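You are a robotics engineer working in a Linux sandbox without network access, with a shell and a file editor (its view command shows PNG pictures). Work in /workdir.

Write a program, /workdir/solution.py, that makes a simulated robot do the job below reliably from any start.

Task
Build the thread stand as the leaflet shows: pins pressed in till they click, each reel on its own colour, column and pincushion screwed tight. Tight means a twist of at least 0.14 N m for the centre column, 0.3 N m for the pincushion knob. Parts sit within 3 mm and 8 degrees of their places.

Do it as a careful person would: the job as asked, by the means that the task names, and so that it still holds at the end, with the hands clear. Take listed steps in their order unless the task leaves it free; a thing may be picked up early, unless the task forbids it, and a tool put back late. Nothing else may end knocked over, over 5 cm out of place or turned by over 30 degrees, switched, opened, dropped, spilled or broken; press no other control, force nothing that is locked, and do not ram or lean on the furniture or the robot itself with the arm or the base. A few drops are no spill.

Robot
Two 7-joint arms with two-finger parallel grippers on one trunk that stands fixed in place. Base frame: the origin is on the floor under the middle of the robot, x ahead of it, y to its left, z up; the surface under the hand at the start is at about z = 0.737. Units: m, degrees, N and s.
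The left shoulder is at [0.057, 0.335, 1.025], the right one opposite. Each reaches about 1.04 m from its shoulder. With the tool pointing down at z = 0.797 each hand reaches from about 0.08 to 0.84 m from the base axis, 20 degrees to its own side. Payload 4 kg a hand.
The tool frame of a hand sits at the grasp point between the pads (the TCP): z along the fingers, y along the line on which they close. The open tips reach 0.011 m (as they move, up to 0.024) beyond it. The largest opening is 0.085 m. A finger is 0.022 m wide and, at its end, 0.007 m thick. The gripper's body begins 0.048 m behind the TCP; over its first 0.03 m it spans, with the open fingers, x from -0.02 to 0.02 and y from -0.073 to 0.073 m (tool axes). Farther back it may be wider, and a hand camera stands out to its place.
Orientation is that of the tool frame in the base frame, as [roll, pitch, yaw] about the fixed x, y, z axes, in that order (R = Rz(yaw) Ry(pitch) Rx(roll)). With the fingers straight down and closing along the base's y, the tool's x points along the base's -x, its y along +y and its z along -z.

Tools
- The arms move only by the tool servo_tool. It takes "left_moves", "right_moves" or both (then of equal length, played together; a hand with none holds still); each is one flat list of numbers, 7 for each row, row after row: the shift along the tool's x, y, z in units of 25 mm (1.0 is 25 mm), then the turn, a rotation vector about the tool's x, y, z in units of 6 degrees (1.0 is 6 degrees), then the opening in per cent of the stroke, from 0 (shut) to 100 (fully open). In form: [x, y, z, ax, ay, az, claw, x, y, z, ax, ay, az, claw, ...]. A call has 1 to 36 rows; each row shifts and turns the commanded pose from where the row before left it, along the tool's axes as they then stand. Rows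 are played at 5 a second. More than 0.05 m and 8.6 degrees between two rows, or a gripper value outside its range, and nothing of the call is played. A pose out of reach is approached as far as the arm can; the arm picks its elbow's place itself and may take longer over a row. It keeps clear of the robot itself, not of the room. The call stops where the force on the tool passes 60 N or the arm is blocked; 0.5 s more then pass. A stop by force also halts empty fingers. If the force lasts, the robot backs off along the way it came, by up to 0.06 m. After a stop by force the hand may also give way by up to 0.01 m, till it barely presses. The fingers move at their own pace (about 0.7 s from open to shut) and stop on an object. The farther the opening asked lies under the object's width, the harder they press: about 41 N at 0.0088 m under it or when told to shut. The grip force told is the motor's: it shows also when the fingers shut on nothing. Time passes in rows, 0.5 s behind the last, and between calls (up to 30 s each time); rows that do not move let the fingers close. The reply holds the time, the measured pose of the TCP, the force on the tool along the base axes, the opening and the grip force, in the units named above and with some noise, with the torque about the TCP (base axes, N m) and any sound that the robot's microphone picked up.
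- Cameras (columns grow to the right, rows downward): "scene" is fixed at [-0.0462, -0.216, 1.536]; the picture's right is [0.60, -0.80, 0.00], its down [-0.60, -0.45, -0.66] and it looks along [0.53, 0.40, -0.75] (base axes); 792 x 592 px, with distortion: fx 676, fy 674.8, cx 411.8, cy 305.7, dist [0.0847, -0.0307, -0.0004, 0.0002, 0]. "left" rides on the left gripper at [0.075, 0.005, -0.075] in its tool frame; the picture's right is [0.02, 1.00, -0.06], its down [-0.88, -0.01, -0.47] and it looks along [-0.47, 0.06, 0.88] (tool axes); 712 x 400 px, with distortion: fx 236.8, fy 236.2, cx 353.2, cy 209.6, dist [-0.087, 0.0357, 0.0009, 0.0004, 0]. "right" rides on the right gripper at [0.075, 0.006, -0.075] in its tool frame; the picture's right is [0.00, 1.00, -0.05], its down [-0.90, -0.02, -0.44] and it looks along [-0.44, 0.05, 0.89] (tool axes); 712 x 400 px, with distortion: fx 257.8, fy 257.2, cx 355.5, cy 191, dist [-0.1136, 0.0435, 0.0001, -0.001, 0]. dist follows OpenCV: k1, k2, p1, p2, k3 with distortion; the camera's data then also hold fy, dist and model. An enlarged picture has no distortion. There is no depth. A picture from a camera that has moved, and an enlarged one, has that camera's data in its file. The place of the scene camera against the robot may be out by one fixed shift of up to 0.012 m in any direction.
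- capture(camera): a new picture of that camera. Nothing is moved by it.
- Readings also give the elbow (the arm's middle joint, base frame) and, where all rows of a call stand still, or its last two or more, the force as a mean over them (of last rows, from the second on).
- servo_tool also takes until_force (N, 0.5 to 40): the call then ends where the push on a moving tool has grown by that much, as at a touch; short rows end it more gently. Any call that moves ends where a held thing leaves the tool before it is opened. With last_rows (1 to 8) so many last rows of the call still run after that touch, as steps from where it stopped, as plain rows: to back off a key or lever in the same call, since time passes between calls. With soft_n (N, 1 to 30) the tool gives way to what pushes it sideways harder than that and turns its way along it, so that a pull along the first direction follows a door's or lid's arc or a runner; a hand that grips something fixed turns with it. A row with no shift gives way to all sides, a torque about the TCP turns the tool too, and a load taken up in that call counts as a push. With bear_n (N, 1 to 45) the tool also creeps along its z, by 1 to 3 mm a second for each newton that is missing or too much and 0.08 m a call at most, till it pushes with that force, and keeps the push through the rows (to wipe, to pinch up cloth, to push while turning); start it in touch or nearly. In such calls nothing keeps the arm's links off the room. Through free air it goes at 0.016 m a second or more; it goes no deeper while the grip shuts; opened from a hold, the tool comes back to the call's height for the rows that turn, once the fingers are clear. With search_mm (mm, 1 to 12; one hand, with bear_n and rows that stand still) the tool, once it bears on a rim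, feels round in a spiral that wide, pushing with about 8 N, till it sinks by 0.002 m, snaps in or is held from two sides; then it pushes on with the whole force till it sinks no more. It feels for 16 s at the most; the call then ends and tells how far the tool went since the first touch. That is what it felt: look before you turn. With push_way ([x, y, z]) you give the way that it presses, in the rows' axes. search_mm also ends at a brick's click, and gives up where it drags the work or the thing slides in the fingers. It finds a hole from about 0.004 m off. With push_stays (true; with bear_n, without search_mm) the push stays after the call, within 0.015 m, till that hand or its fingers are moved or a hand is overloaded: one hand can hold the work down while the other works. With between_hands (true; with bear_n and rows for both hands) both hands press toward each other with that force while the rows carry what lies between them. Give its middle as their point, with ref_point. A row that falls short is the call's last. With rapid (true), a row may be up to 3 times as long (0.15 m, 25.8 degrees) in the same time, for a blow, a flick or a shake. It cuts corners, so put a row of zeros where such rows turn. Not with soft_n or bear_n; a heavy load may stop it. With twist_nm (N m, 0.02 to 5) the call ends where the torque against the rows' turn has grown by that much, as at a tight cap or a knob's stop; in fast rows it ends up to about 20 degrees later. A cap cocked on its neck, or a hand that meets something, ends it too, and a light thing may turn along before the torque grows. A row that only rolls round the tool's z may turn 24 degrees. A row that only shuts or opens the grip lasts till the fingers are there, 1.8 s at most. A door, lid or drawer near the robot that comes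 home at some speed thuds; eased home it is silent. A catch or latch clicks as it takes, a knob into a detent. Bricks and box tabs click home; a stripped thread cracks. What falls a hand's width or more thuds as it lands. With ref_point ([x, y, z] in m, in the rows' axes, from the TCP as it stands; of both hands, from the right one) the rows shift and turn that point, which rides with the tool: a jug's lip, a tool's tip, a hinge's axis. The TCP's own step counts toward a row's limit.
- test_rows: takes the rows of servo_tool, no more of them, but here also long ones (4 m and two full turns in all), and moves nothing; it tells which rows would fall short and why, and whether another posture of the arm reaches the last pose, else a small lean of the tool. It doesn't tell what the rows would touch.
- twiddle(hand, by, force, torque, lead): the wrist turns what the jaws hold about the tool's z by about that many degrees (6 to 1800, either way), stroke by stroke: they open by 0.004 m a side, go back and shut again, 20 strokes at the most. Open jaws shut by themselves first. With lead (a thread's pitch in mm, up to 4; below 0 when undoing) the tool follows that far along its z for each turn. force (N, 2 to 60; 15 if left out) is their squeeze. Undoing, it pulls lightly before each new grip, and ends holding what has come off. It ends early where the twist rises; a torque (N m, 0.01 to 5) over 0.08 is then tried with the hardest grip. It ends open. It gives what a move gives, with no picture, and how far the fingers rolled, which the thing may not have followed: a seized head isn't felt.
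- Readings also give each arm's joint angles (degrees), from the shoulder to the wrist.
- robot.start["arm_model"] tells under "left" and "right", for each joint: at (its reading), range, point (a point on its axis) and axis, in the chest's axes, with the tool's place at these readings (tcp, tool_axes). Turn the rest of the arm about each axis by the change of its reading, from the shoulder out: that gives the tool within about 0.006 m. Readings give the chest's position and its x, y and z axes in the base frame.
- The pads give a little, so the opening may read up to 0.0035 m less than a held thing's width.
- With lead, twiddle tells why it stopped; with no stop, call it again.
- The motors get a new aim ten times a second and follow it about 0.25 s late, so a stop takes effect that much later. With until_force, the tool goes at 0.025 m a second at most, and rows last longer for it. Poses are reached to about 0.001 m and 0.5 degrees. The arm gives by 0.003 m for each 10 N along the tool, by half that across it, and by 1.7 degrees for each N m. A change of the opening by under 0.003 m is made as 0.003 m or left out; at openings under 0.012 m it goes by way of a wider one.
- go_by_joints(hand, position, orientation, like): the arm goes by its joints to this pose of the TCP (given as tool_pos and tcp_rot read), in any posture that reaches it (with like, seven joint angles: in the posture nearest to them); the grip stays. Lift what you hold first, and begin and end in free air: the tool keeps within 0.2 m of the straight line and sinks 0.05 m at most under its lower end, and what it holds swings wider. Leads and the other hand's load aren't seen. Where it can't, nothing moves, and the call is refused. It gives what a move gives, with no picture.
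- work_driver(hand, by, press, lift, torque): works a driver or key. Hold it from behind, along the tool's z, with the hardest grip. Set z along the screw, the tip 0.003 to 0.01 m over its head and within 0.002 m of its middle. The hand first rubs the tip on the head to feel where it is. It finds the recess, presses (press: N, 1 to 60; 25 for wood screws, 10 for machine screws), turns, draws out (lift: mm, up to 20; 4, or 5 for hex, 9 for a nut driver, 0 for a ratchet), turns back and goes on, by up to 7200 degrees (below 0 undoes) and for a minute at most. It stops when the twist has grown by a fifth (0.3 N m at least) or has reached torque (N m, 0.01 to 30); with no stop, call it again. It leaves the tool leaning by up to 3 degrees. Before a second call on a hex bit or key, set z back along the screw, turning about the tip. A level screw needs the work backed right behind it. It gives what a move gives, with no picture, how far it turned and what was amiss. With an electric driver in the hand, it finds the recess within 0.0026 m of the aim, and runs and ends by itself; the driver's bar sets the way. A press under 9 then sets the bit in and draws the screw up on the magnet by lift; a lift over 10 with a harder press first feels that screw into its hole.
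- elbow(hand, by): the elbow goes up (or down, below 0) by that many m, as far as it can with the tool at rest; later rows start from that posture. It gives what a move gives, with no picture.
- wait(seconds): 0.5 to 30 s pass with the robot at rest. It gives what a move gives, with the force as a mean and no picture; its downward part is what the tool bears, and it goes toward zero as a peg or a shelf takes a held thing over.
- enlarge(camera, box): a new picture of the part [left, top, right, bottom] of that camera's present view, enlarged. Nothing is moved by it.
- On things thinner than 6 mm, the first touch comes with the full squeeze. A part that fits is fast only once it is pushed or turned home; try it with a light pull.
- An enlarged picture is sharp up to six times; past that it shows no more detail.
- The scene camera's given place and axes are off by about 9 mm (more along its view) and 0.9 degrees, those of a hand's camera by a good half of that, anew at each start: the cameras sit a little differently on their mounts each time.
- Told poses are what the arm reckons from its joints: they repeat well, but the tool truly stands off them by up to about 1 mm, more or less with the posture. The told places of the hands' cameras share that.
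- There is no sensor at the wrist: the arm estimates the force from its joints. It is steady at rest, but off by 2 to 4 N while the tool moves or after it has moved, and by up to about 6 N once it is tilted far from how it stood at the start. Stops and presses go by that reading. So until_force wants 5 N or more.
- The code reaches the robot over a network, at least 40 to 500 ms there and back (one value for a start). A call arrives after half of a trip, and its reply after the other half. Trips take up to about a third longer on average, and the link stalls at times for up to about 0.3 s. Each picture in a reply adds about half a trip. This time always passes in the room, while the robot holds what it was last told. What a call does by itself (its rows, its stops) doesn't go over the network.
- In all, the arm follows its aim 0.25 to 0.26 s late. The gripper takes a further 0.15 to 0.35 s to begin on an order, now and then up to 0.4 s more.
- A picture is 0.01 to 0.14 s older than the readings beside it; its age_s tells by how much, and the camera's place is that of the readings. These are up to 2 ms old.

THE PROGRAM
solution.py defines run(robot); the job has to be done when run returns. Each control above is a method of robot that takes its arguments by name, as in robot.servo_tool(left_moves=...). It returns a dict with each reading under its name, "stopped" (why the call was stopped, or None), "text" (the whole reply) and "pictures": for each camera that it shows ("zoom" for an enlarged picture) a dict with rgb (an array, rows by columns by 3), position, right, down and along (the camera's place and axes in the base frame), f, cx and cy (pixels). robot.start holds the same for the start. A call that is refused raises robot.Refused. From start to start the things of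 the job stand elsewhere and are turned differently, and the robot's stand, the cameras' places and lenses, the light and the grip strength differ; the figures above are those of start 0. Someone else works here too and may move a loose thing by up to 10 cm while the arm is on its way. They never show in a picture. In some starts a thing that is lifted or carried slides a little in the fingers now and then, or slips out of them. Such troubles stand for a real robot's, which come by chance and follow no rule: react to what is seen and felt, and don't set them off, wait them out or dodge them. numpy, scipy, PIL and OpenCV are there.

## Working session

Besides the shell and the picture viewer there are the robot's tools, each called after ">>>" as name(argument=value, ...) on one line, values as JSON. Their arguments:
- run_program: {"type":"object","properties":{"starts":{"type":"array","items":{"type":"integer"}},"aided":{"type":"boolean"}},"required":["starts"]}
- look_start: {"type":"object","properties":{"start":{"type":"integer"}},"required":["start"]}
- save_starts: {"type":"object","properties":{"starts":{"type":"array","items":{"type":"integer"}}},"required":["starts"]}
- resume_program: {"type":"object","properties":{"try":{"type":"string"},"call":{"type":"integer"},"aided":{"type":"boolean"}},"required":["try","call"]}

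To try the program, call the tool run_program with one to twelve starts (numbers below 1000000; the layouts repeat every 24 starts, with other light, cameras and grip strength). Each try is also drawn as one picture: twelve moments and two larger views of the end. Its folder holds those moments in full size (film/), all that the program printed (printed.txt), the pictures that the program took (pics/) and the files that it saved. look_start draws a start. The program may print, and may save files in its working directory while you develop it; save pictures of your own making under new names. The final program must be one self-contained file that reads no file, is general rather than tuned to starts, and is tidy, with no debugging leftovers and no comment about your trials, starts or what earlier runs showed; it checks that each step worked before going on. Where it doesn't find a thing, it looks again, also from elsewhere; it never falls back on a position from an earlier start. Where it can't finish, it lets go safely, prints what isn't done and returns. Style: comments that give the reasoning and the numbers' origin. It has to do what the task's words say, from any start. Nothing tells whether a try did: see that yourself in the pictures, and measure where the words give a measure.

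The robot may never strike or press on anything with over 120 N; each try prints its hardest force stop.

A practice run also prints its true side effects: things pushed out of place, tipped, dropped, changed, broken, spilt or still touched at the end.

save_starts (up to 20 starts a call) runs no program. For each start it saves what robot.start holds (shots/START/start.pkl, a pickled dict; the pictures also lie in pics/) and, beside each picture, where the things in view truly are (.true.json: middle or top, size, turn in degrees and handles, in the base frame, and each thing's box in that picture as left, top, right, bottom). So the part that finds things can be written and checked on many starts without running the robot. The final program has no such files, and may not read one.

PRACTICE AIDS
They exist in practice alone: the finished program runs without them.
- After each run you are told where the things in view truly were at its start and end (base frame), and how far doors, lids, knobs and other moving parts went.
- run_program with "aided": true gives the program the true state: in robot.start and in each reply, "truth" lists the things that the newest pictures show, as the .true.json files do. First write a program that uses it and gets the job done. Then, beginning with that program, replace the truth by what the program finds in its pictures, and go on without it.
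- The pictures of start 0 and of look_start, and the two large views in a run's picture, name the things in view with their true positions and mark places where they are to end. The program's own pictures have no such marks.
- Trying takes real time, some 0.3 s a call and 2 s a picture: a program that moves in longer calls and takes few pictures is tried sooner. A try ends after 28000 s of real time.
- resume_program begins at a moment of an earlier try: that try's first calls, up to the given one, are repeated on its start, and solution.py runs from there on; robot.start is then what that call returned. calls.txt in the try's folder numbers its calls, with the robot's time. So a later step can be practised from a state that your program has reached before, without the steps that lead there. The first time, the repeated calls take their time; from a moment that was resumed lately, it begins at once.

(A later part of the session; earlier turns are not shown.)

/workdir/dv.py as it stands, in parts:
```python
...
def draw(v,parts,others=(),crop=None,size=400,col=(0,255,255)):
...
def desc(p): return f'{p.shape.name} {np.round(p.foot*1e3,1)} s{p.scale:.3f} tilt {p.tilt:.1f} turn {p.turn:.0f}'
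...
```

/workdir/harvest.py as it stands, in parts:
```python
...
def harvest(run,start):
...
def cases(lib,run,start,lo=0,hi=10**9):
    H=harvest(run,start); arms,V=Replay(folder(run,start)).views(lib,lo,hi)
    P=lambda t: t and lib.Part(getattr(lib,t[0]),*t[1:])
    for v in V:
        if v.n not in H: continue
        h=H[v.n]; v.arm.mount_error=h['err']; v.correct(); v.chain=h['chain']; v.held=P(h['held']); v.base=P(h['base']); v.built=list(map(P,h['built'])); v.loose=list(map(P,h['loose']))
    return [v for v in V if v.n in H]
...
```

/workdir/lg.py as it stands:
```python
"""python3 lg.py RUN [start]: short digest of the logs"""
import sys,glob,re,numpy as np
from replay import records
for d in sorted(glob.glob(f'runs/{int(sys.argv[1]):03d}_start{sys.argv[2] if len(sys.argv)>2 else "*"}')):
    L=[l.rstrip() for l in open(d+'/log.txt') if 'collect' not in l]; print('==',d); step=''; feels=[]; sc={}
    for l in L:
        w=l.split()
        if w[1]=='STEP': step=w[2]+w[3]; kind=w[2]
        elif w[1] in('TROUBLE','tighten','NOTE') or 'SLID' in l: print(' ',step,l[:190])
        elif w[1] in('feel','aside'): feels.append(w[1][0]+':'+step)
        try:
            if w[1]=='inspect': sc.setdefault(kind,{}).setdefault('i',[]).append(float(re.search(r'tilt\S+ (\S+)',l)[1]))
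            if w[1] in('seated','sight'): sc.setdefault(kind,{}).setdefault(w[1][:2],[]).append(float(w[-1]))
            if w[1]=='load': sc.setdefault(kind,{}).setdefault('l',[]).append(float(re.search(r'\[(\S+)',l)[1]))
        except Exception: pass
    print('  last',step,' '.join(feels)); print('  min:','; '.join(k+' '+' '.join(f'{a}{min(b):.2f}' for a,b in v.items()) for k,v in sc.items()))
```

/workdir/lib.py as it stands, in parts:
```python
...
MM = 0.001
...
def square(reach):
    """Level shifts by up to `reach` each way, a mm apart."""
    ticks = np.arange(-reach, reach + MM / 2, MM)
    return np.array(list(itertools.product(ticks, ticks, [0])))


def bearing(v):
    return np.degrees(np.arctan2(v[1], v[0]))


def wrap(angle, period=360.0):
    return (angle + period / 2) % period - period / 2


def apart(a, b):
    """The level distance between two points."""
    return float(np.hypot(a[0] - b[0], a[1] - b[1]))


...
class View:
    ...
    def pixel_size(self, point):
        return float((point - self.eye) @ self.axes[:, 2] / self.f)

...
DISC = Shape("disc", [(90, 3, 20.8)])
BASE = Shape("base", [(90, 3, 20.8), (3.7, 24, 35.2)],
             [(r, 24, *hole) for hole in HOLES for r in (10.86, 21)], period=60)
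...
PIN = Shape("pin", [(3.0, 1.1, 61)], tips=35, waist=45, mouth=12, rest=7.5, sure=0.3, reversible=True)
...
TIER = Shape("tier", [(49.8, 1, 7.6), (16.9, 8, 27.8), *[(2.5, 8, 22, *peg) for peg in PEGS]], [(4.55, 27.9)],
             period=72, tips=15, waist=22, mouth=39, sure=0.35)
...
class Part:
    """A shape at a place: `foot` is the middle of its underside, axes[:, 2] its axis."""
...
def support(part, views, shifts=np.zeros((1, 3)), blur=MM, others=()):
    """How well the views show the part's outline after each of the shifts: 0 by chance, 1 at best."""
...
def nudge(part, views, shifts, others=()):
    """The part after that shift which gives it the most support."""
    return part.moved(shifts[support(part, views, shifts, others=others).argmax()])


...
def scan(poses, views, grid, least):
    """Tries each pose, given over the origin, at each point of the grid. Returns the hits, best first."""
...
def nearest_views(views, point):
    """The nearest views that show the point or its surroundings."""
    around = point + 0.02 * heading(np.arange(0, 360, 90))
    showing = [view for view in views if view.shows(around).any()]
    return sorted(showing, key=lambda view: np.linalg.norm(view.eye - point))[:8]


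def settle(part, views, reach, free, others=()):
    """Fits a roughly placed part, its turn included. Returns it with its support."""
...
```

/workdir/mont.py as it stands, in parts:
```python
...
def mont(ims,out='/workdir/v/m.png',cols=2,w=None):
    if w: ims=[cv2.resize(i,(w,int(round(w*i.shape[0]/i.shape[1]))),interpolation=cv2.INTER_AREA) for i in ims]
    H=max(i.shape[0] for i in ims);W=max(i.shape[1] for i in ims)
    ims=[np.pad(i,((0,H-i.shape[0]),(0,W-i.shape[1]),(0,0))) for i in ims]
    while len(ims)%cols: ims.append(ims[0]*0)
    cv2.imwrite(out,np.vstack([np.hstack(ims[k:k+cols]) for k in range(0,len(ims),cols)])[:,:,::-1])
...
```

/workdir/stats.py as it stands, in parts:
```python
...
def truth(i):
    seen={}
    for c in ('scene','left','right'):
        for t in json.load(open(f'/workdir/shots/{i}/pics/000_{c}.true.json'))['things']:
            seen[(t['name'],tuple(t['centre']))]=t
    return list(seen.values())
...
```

```bash
cd /workdir && grep -v collect runs/019_start8/log.txt | awk '$1>=590 && $1<=745' | cut -c1-170 | grep -E "STEP|sight|seated|twiddle|tighten|stud"; cat replay.py; for s in 13 15 22; do python3 lg.py 19 $s | cut -c1-200; done
```

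```text
596   sight (-0.4 0.1 0.0) -3.8 0.532
603   sight (0.4 0.1 0.0) -4.01 0.565
603   seated (-0.1 -0.5 1.0) -0 0.668
603 STEP bobbin 2
623   sight (0.9 0.0 0.0) -3.75 0.538
630   sight (-0.1 -0.6 0.0) -5.16 0.571
630   seated (0.6 0.2 0.9) 0 0.691
630 STEP bobbin 3
652   sight (0.0 0.5 0.0) -4.69 0.52
659   sight (-0.0 -0.2 0.0) -4.9 0.501
659   seated (0.2 0.3 0.7) -0 0.751
659 STEP bobbin 4
681   sight (0.1 0.3 0.0) -4.54 0.507
688   sight (-0.1 0.5 0.0) -4.22 0.57
688   seated (0.2 0.3 0.4) -0 0.692
688 STEP pincushion 0
711   sight (0.1 0.4 0.0) -4.23 0.633
711   stud (-0.2 -0.5 0.0)
716   twiddle (0.2 -0.1 -0.7) 2 1.25e+03  
718   twiddle (-0.0 -0.2 -3.5) 4 1.31e+03  
720   twiddle (-0.5 -0.1 -6.7) 6 1.38e+03  
722   twiddle (-0.2 -0.4 -8.1) 6.97 1.42e+03 the twist at the wrist rose to the torque asked for 
734   tighten [0.25 0.32 0.36 0.34 0.29 0.32 0.35 0.54 0.66] 0.74 (-1.0 -0.9 -9.4) 
import pickle,glob,cv2,numpy as np
np.set_printoptions(precision=4,suppress=True,linewidth=170)
def folder(run,start='*'): return sorted(glob.glob(f'/workdir/runs/{int(run):03d}_start{start}'))[0]
def records(d):
    out=[]
    with open(d+'/rec.pkl','rb') as f:
        while True:
            try: out.append(pickle.load(f))
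            except Exception: return out
class Diverged(BaseException): pass
class Replay:
    class Refused(Exception): pass
    def __init__(s,d):
        s.d=d; s.R=records(d); s.start=s.R[0][2]; s.n=0
        fs=sorted(glob.glob(d+'/pics/*.png'),key=lambda f:int(f.split('/')[-1].split('_')[0]))
        idx=[i for i,r in enumerate(s.R) if i and isinstance(r[2],dict) and r[2]['pictures']]
        s.files=dict(zip(idx,fs[len(fs)-len(idx):]))
    def reply(s,i):
        r=dict(s.R[i][2])
        r['pictures']={n:dict(p,rgb=cv2.imread(s.files[i])[:,:,::-1].copy()) for n,p in r['pictures'].items()}
        return r
    def __getattr__(s,name):
        def call(**k):
            s.n+=1
            if s.n>=len(s.R) or s.R[s.n][0]!=name: raise Diverged(f'call {s.n}: {name} vs {s.R[s.n][0] if s.n<len(s.R) else None}')
            if isinstance(s.R[s.n][2],str): raise s.Refused(s.R[s.n][2])
            return s.reply(s.n)
        return call
    def views(s,lib,lo=0,hi=10**9):
        arms={h:lib.Arm(s,h) for h in ('left','right')}; out=[]
        for i,(name,k,r) in enumerate(s.R[:hi]):
            if isinstance(r,str): continue
            if 'left_tool_pos' in r:
                for a in arms.values(): a.read(r)
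            if name=='enlarge' and i>=lo:
                v=lib.View(arms[k['camera']],s.reply(i)['pictures']['zoom']); v.n=i; v.truth=r.get('truth'); out.append(v)
        return arms,out
== runs/019_start13
  column0 100   tighten [0.17 0.21 0.62] 0.66 (-0.2 0.1 -7.2)
  pin5 276 TROUBLE the pin is not where it was
  pincushion0 850   tighten [0.51 0.68] 0.58 (-1.1 -0.7 -7.3)
  pincushion0 858 TROUBLE the base is not to be seen
  pincushion0 916 TROUBLE the base is not to be seen
  pincushion0 974 TROUBLE the base is not to be seen
  pincushion0 1032 TROUBLE the base is not to be seen
  pincushion0 1090 TROUBLE the base is not to be seen
  pincushion0 1149 TROUBLE the base is not to be seen
  last pincushion0 f:pin0 f:pin1 f:pin5 a:tier0 a:bobbin3 a:bobbin4 a:pincushion0
  min: column i0.67 l0.49 si0.90 se0.52; pin i0.04 l0.34 si0.82 se-0.10; reel i0.81 l0.61 si0.73 se0.85; tier i0.70 l0.55 si0.82 se0.58; bobbin i0.61 l0.40 si0.52 se0.64; pincushion i0.68 l0.59 si0.60
== runs/019_start15
  column0 112   tighten [0.05 0.27 0.22 0.19 0.18 0.12 0.18 0.2 0.13 0.29 0.29 0.22 0.16 0.25] 0.33 (-0.9 1.4 -7.5)
  pin0 129 TROUBLE the pin is not where it was
  pin1 238 TROUBLE the pin is not where it was
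  pin1 307 TROUBLE the pin is not where it was
  pin1 376 TROUBLE the pin is not where it was
  pin1 445 TROUBLE the pin is not where it was
  pin1 515 TROUBLE the pin is not where it was
  pin1 584 TROUBLE the pin is not where it was
  last pin1 f:pin0
  min: column i0.64 l0.45 si0.89 se0.47; pin i0.32 se-0.17 l0.37 si0.82
== runs/019_start22
  column0 99   tighten [0.14 0.18 0.68] 0.7 (0.0 0.7 -7.2)
  pin5 270 TROUBLE the pin is not where it was
  pin5 337 TROUBLE the pin is not where it was
  pin5 404 TROUBLE the pin is not where it was
  pin5 471 TROUBLE the pin is not where it was
  pin5 538 TROUBLE the pin is not where it was
  pin5 605 TROUBLE the pin is not where it was
  last pin5 f:pin1 f:pin3 f:pin4
  min: column i0.67 l0.46 si0.90 se0.54; pin i0.39 l0.41 si0.87 se-0.15
```

```bash
cd /workdir && for s in 15 22; do echo == $s; grep -E "inspect pin" runs/019_start$s/log.txt | cut -c1-170; grep -E "collect pin" runs/019_start$s/log.txt | head -12 | cut -c1-120; done; grep -v collect runs/019_start8/log.txt | awk '$1>=490 && $1<=600' | cut -c1-170 | grep -E "STEP|sight|seated|stud|down|load|pick"
```

```text
== 15
129 inspect pin (612.0 326.6 739.0) s0.955 tilt0.0 0.338 (1.2 0.2 -0.8) [0.418 0.251 0.333]
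200 inspect pin (611.7 326.6 739.4) s0.955 tilt0.0 0.322 (0.9 0.1 -0.4) [0.393 0.254 0.327]
238 inspect pin (617.1 364.5 739.3) s0.954 tilt0.0 0.336 (0.8 -0.2 -0.3) [0.416 0.301 0.284]
307 inspect pin (617.1 364.5 739.4) s0.955 tilt0.0 0.334 (0.8 -0.2 0.0) [0.417 0.302 0.288]
376 inspect pin (617.4 364.6 738.8) s0.955 tilt0.0 0.327 (1.3 -0.1 0.1) [0.417 0.29 0.289]
445 inspect pin (617.2 364.8 739.0) s0.953 tilt0.0 0.346 (1.1 -0.1 -0.1) [0.421 0.309 0.315]
515 inspect pin (617.3 364.7 739.3) s0.954 tilt0.0 0.345 (1.1 -0.1 -0.0) [0.436 0.304 0.307]
584 inspect pin (617.2 364.6 739.3) s0.953 tilt0.0 0.345 (0.8 -0.6 -0.2) [0.426 0.311 0.301]
64 collect pincushion (296.3 -20.9 738.8) s0.955 tilt0.5 0.662
64 collect pincushion (516.4 321.0 744.8) s0.955 tilt6.0 0.464
64 collect pincushion (401.6 530.7 744.3) s0.955 tilt13.7 0.408
64 collect pincushion (521.0 566.7 742.2) s0.955 tilt11.8 0.387
64 collect pincushion (365.8 363.0 742.5) s0.955 tilt14.6 0.346
64 collect pincushion (508.7 640.4 733.0) s0.955 tilt16.4 0.337
64 collect pincushion (365.1 436.0 740.8) s0.955 tilt14.1 0.306
64 collect pin (620.1 527.3 739.1) s0.955 tilt0.5 0.478
64 collect pin (615.9 364.7 739.3) s0.955 tilt0.2 0.387
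64 collect pin (616.0 486.9 739.5) s0.955 tilt0.3 0.379
64 collect pin (626.8 441.0 739.1) s0.955 tilt0.9 0.374
64 collect pin (610.7 326.4 739.8) s0.955 tilt0.6 0.37
== 22
116 inspect pin (653.7 386.6 753.3) s0.959 tilt0.0 0.629 (-0.2 0.2 -0.2) [0.559 0.621 0.7]
148 inspect pin (668.6 303.6 753.9) s0.957 tilt0.0 0.464 (-0.2 -0.1 0.9) [0.464 0.479 0.442]
179 inspect pin (675.4 341.3 753.8) s0.957 tilt0.0 0.585 (-0.5 -0.0 0.6) [0.578 0.595 0.583]
210 inspect pin (689.1 416.7 753.7) s0.957 tilt0.0 0.544 (-0.8 -0.0 0.1) [0.454 0.553 0.628]
240 inspect pin (696.1 454.4 753.6) s0.957 tilt0.0 0.548 (-0.3 -0.6 0.5) [0.554 0.451 0.639]
270 inspect pin (703.0 492.5 753.6) s0.957 tilt0.0 0.394 (-0.9 -0.2 -0.2) [0.416 0.423 0.334]
337 inspect pin (703.0 492.5 753.9) s0.956 tilt0.0 0.405 (-0.9 0.1 0.4) [0.434 0.422 0.345]
404 inspect pin (702.9 492.5 753.9) s0.958 tilt0.0 0.394 (-0.7 -0.2 0.5) [0.43 0.424 0.331]
471 inspect pin (702.9 492.6 753.5) s0.958 tilt0.0 0.401 (-0.6 0.1 -0.0) [0.445 0.428 0.336]
538 inspect pin (702.8 492.5 753.7) s0.957 tilt0.0 0.411 (-1.0 0.0 0.5) [0.471 0.419 0.341]
605 inspect pin (702.9 492.6 753.7) s0.957 tilt0.0 0.405 (-0.5 0.2 0.2) [0.455 0.426 0.329]
62 collect pincushion (369.0 -229.0 752.7) s0.958 tilt0.2 0.671
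62 collect pincushion (599.9 450.8 756.2) s0.958 tilt2.9 0.418
62 collect pincushion (659.2 511.9 758.2) s0.958 tilt16.0 0.391
62 collect pincushion (514.2 356.5 758.0) s0.958 tilt8.7 0.391
62 collect pincushion (503.3 405.8 755.9) s0.958 tilt2.5 0.38
62 collect pincushion (456.2 359.2 750.8) s0.958 tilt2.8 0.357
62 collect pincushion (522.1 -148.4 757.4) s0.958 tilt5.1 0.213
62 collect pin (653.9 386.5 753.5) s0.958 tilt0.1 0.587
62 collect pin (675.8 341.3 753.2) s0.958 tilt0.2 0.47
62 collect pin (668.7 303.7 753.0) s0.958 tilt0.3 0.458
62 collect pin (689.8 416.7 753.6) s0.958 tilt0.7 0.419
62 collect pin (703.8 492.7 753.8) s0.958 tilt1.1 0.381
496 pick left -12.6 100 0
504   load (1.0 -0.0 0.0) [0.665 0.675] (0.1 0.1 0.4) -0.877
507   load (0.7 -0.2 0.0) [0.675 0.682] (0.1 -0.2 0.2) -0.868
508   sight (-0.5 -0.0 0.0) -0.149 0.775
512   down (0.0 -0.3 1.7)  
515   sight (0.5 0.1 0.0) 0.0915 0.724
515   seated (-0.1 0.9 1.0) -0 0.88
515 STEP tier 0
526 pick right -13 40 0
534   load (-0.3 -0.2 0.0) [0.589 0.587] (-0.2 -0.2 -0.2) -0.231
537   load (-0.9 -0.1 -0.0) [0.424 0.428] (-0.9 -0.1 -0.2) -0.441
538   sight (-0.2 0.2 0.0) 0.0504 0.782
538   stud (0.3 -0.1 0.0)
542   down (-0.1 0.6 0.7)  
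545   sight (0.1 -0.1 0.0) -0.00336 0.787
545   seated (0.7 1.0 0.8) -3 0.595
545 STEP bobbin 0
556 pick left -13.1 160 0
563   load (-0.4 -0.5 0.0) [0.478 0.479] (-0.0 -0.5 -0.5) -0.00853
566   load (-0.4 -0.6 -0.0) [0.46 0.459] (-0.0 -0.5 -0.6) -0.0671
567   sight (0.1 0.2 0.0) -3.22 0.574
571   down (-0.1 0.4 0.7)  
574   sight (-0.1 -0.0 0.0) -3.82 0.598
574   seated (-0.1 0.3 0.2) 0 0.746
574 STEP bobbin 1
585 pick right -13.3 260 0
592   load (0.4 0.1 0.0) [0.588 0.578] (0.0 0.3 0.4) -0.00936
595   load (0.8 -0.1 0.0) [0.584 0.574] (0.0 -0.1 0.8) -0.0829
596   sight (-0.4 0.1 0.0) -3.8 0.532
600   down (0.3 -0.2 0.8)  
```

```bash
cd /workdir && (OMP_NUM_THREADS=1 timeout 560 python3 - <<'E' &
import harvest,replay
E
) ; cat > hv.py <<'E'
"""python3 hv.py RUN START LASTCALL: harvest only up to a call"""
import sys,replay,harvest
n=int(sys.argv[3]); old=replay.records
def records(d): return old(d)[:n+1]
class R(replay.Replay):
    def __init__(s,d): super().__init__(d); s.R=s.R[:n+1]
harvest.Replay=R
harvest.harvest(sys.argv[1],sys.argv[2])
E
export OMP_NUM_THREADS=1; time ( (python3 hv.py 19 15 240; python3 hv.py 19 8 802) & (python3 hv.py 19 22 272; python3 hv.py 19 13 918) ; wait )
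```

```text
ended Diverged('call 273: servo_tool vs None')
ended Diverged('call 241: servo_tool vs None')
ended Diverged('call 919: servo_tool vs None')
ended Diverged('call 803: servo_tool vs None')
real	5m17.115s
user	9m45.775s
sys	0m5.764s
```

```bash
cd /workdir && cat mont.py && cat > t10.py <<'E'
from dv import *
from harvest import cases
ims=[]
for s,lo,hi in ((15,228,239),(22,262,271)):
    V=[v for v in cases(lib,19,s,lo,hi) if v.chain[0]=='inspect']
    for v in V:
        p=min([p for p in v.loose if p.shape is PIN],key=lambda p:apart(p.foot,V[-1].tcp))
        p,sc=settle(nudge(p,V,square(0.012)),V,0.0025,(3,3,3,5,5,5,.3))
        print(v.n,desc(p),sc,[support(p,[v],blur=b*MM)[0] for b in (0.25,.5,1)],v.pixel_size(p.middle)/MM)
        ims.append(draw(v,p,crop=0.03,size=420))
mont(ims,3)
E
python3 t10.py
```

```text
import sys,cv2,numpy as np,pickle,os
def mont(ims,out='/workdir/v/m.png',cols=2,w=None):
    if w: ims=[cv2.resize(i,(w,int(round(w*i.shape[0]/i.shape[1]))),interpolation=cv2.INTER_AREA) for i in ims]
    H=max(i.shape[0] for i in ims);W=max(i.shape[1] for i in ims)
    ims=[np.pad(i,((0,H-i.shape[0]),(0,W-i.shape[1]),(0,0))) for i in ims]
    while len(ims)%cols: ims.append(ims[0]*0)
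    cv2.imwrite(out,np.vstack([np.hstack(ims[k:k+cols]) for k in range(0,len(ims),cols)])[:,:,::-1])
if __name__=='__main__':
    import glob
    if os.path.exists('v/m.png'): os.remove('v/m.png')
    d=glob.glob(f'runs/{int(sys.argv[1]):03d}_start*')[0]
    fs=sorted(f for f in glob.glob(f'{d}/pics/*.png') if '/000_' not in f)
    ims=[]
    for n in eval('np.r_['+sys.argv[2]+']'):
        i=cv2.imread(fs[n])[:,:,::-1].copy(); cv2.putText(i,str(n),(5,25),0,0.9,(255,255,0),2); ims.append(i)
    mont(ims,'v/m.png',int(sys.argv[3]) if len(sys.argv)>3 else 2,int(sys.argv[4]) if len(sys.argv)>4 else None)
232 pin [617.3 364.6 739.4] s0.954 tilt 0.2 turn -0 0.3363725070963414 [np.float64(0.560718306267803), np.float64(0.41967953562942834), np.float64(0.25644380493950153)] 0.19982355765954343
235 pin [617.3 364.6 739.4] s0.954 tilt 0.2 turn -0 0.3363725070963414 [np.float64(0.46398048079851717), np.float64(0.30207476963822766), np.float64(0.20987467741096527)] 0.19485988145946445
238 pin [617.3 364.6 739.4] s0.954 tilt 0.2 turn -0 0.3363725070963414 [np.float64(0.4855374819416528), np.float64(0.2873632160213682), np.float64(0.17025480102549306)] 0.18784262451928227
264 pin [703.1 492.7 753.6] s0.957 tilt 0.2 turn 0 0.3939993185274666 [np.float64(0.5541048697555214), np.float64(0.41934865952940115), np.float64(0.22933195779153945)] 0.18113769007440347
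267 pin [703.1 492.7 753.6] s0.957 tilt 0.2 turn 0 0.3939993185274666 [np.float64(0.6000551353856426), np.float64(0.4256321654212671), np.float64(0.2445732988373144)] 0.1714790108181976
270 pin [703.1 492.7 753.6] s0.957 tilt 0.2 turn 0 0.3939993185274666 [np.float64(0.40163145850312976), np.float64(0.33701713063173155), np.float64(0.20958983773024897)] 0.16630717601503503Traceback (most recent call last):
  File "/workdir/t10.py", line 11, in <module>
    mont(ims,3)
    ~~~~^^^^^^^
  File "/workdir/mont.py", line 7, in mont
    cv2.imwrite(out,np.vstack([np.hstack(ims[k:k+cols]) for k in range(0,len(ims),cols)])[:,:,::-1])
    ~~~~~~~~~~~^^^^^^^^^^^^^^^^^^^^^^^^^^^^^^^^^^^^^^^^^^^^^^^^^^^^^^^^^^^^^^^^^^^^^^^^^^^^^^^^^^^^^
cv2.error: OpenCV(4.12.0) :-1: error: (-5:Bad argument) in function 'imwrite'
> Overload resolution failed:
>  - Expected 'filename' to be a str or path-like object
>  - Expected 'filename' to be a str or path-like object
```

View /workdir/v/m.png

```text
The path /workdir/v/m.png does not exist. Please provide a valid path.
```

```bash
cd /workdir && sed -i 's/mont(ims,3)/mont(ims,cols=3)/' t10.py && python3 t10.py >/dev/null
```

```text
(no output)
```

View /workdir/v/m.png

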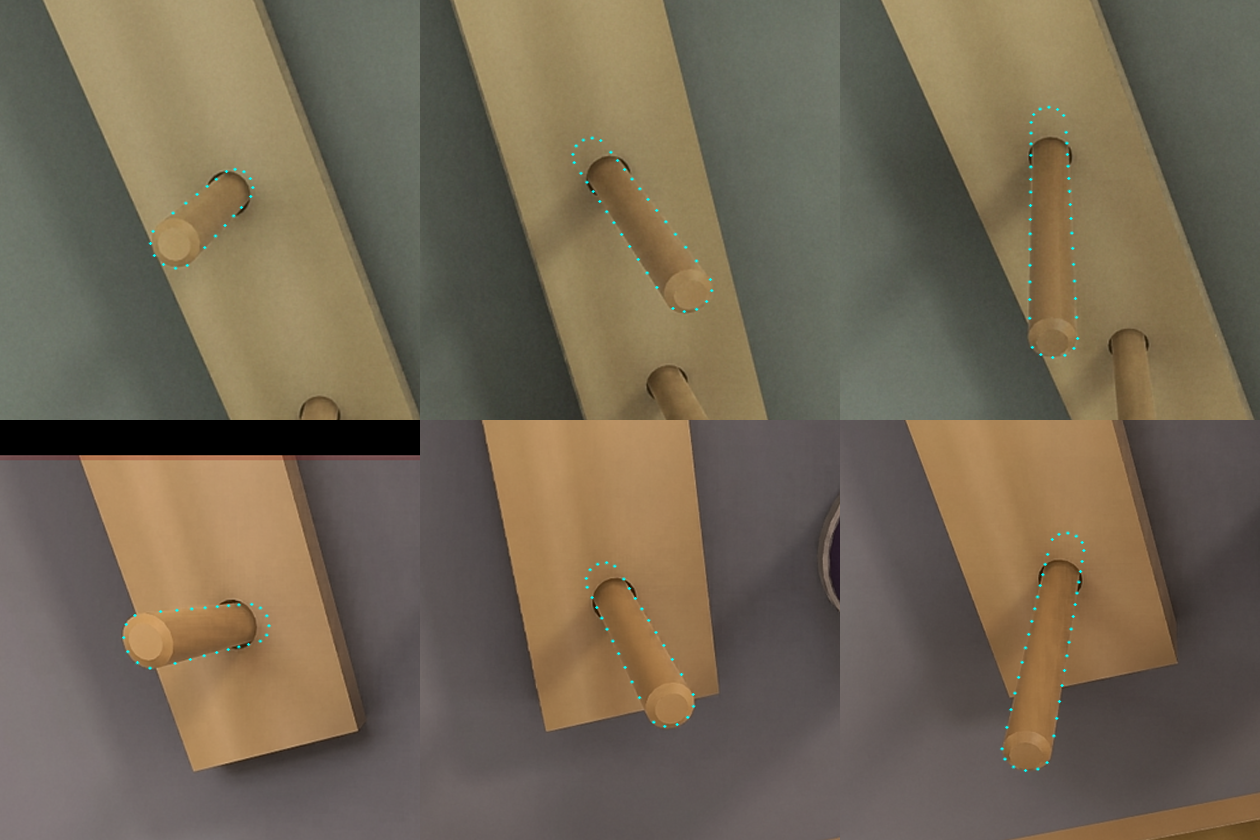

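```bash
cd /workdir && cat > t11.py <<'E'
from dv import *
from harvest import cases
ims=[]
for s,lo,hi in ((8,735,743),(13,851,859),(8,743,801)):
    V=cases(lib,19,s,lo,hi); b=V[0].base; built=V[0].built
    print(s,len(V),V[0].chain,desc(b))
    grid=b.foot+np.stack(np.meshgrid(np.arange(-.12,.12,.006),np.arange(-.12,.12,.006),[0],indexing='ij'),-1)[:,:,0]
    hits=scan([Part(DISC,[0,0,0],b.scale)],V,grid,0.05)[:3]
    for h in hits:
        N=nearest_views(V,h.middle); p,sc=settle(Part(BASE,h.foot,h.scale),N,0.008,(9,9,1,0,0,3,0))
        print('  ',(h.foot-b.foot)*1e3,support(h,N,blur=0.0024),desc(p),sc, support(p,N,blur=.5*MM,others=built))
    if len(V)==3: ims+=[draw(v,b,built,crop=0.11,size=420) for v in V]
mont(ims,cols=3)
E
python3 t11.py
```

```text
8 3 ['look_round', 'attempt', 'fit_part'] base [590.3  57.3 749.9] s0.944 tilt 0.0 turn 159
   [0. 0. 0.] [0.3116] base [590.3  57.4 749.8] s0.944 tilt 0.0 turn -21 0.24063320379512132 [0.6762]
   [ 36. -30.   0.] [0.1593] base [625.3  29.8 748.2] s0.944 tilt 0.0 turn -6 0.040934743636827836 [0.0536]
   [48. 12.  0.] [0.1384] base [637.   67.8 751.1] s0.944 tilt 0.0 turn -0 0.050873893277668225 [0.0676]
13 3 ['look_round', 'attempt', 'fit_part'] base [525.7 181.7 750.1] s0.970 tilt 0.0 turn 146
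   [0. 0. 0.] [0.3151] base [525.5 182.3 749.3] s0.970 tilt 0.0 turn 26 0.20784333052298554 [0.7004]
   [60.  6.  0.] [0.1084] base [586.6 189.1 753.4] s0.970 tilt 0.0 turn 27 0.038004871012966526 [0.0308]
   [48. 36.  0.] [0.0954] base [573.  217.4 752.4] s0.970 tilt 0.0 turn 27 0.05499998264904446 [0.0628]
8 24 ['survey', 'take_stock', 'recover'] base [590.3  57.3 749.9] s0.944 tilt 0.0 turn 159
   [0. 0. 0.] [0.3732] base [590.4  57.4 750. ] s0.944 tilt 0.0 turn -21 0.19696777345572722 [0.5575]
   [36.  6.  0.] [0.1725] base [627.5  62.3 751.5] s0.944 tilt 0.0 turn -15 0.049021825519254346 [0.0774]
   [ 24. -24.   0.] [0.1778] base [614.5  33.9 752.1] s0.944 tilt 0.0 turn 11 0.03624265081727337 [0.0683]
```

View /workdir/v/m.png

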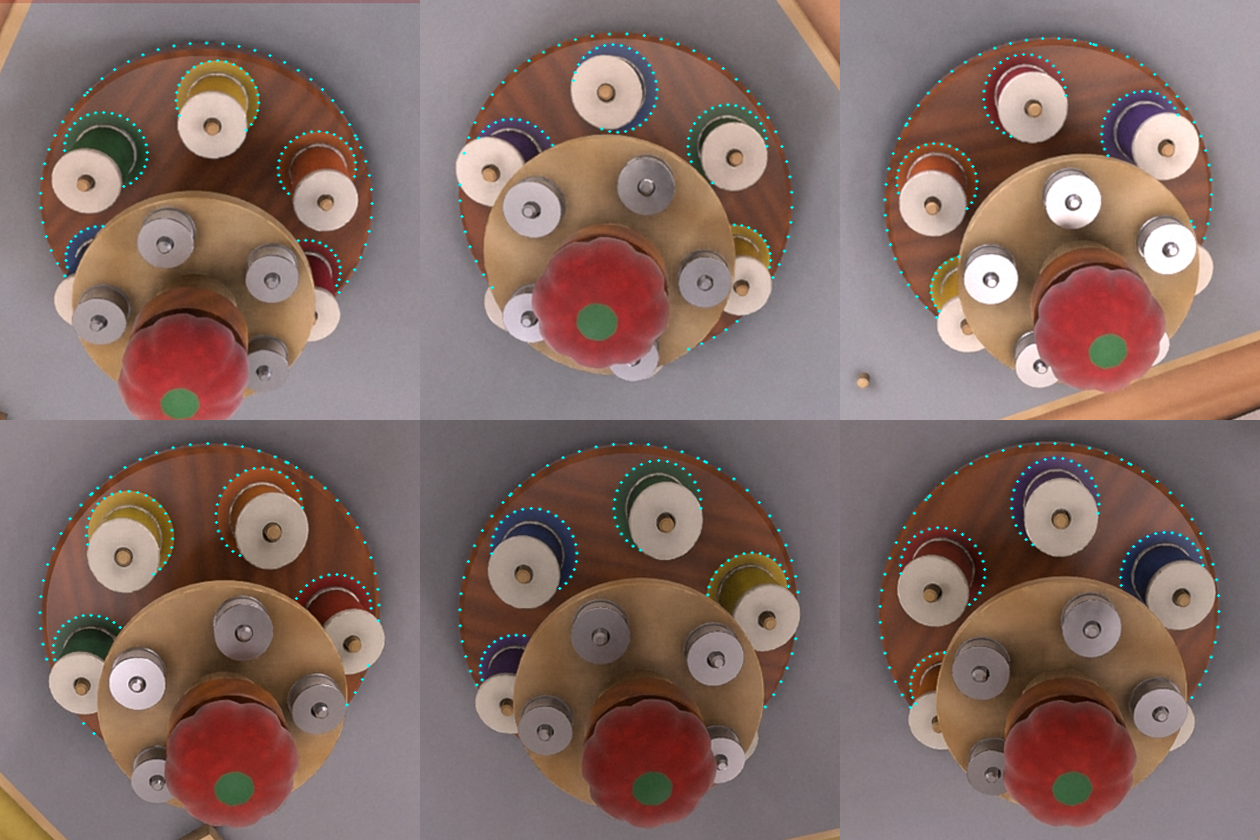

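```bash
cd /workdir && cat > t12.py <<'E'
from dv import *
from harvest import cases
V=cases(lib,19,8,516,570); ims=[]
for v in V:
    T={t['name']:t for t in v.truth} if v.truth else {}
    t=[x for k,x in T.items() if 'tier' in k]; b=[x for k,x in T.items() if 'base' in k]
    p=v.held or next((p for p in v.loose+v.built if p.shape is TIER),None)
    print(v.n,v.chain[0],p and desc(p),p and round(wrap(p.turn-t[0].get('turn',0),72),1) if t else None,t and {k:t[0][k] for k in t[0] if k in('turn','middle','yaw')},round(bearing(v.tool[:,0]),1))
    if v.n in(526,534,537): ims.append(draw(v,p,crop=0.06,size=480))
print(V[0].truth[0])
mont(ims,cols=3)
E
python3 t12.py
```

```text
520 inspect tier [ 522.4 -275.1  749.6] s0.944 tilt 0.3 turn 25 25.4 {'yaw': -29.0} 39.8
523 inspect tier [ 522.4 -275.1  749.6] s0.944 tilt 0.3 turn 25 25.4 {'yaw': -29.0} 40.3
526 inspect tier [ 522.4 -275.1  749.6] s0.944 tilt 0.3 turn 25 25.4 {'yaw': -29.0} 39.9
534 measure_load tier [ 523.2 -275.   780.1] s0.948 tilt 0.2 turn 25 25.4 {'yaw': -32.0} 39.9
537 measure_load tier [557.9  36.6 919.6] s0.948 tilt 0.2 turn 15 14.9 {'yaw': -39.0} 32.5
538 sight_stand tier [557.4  36.2 919.6] s0.948 tilt 0.2 turn 18 17.9 {'yaw': -39.0} 32.5
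545 sight_stand None None {'yaw': -42.0} 29.4
550 inspect tier [590.3  57.3 852.8] s0.944 tilt 0.0 turn 159 14.9 {'yaw': -42.0} 159.5
553 inspect tier [590.3  57.3 852.8] s0.944 tilt 0.0 turn 159 14.9 {'yaw': -42.0} 160.0
556 inspect tier [590.3  57.3 852.8] s0.944 tilt 0.0 turn 159 14.9 {'yaw': -42.0} 160.0
563 measure_load bobbin [384.5  55.9 779.7] s0.944 tilt 0.0 turn -0 -0.0 {'yaw': -42.0} 159.9
566 measure_load bobbin [566.   70.1 903.9] s0.944 tilt 0.2 turn 15 15.2 {'yaw': -42.0} 175.1
567 sight_stand bobbin [566.   70.  903.9] s0.944 tilt 0.2 turn 15 15.2 {'yaw': -42.0} 175.1
{'name': 'thread stand base', 'centre': [0.591, 0.057, 0.767], 'size': [0.17, 0.17, 0.034], 'yaw': -111.0, 'tilt': 0, 'foot_top_z': [0.75, 0.784]}
```

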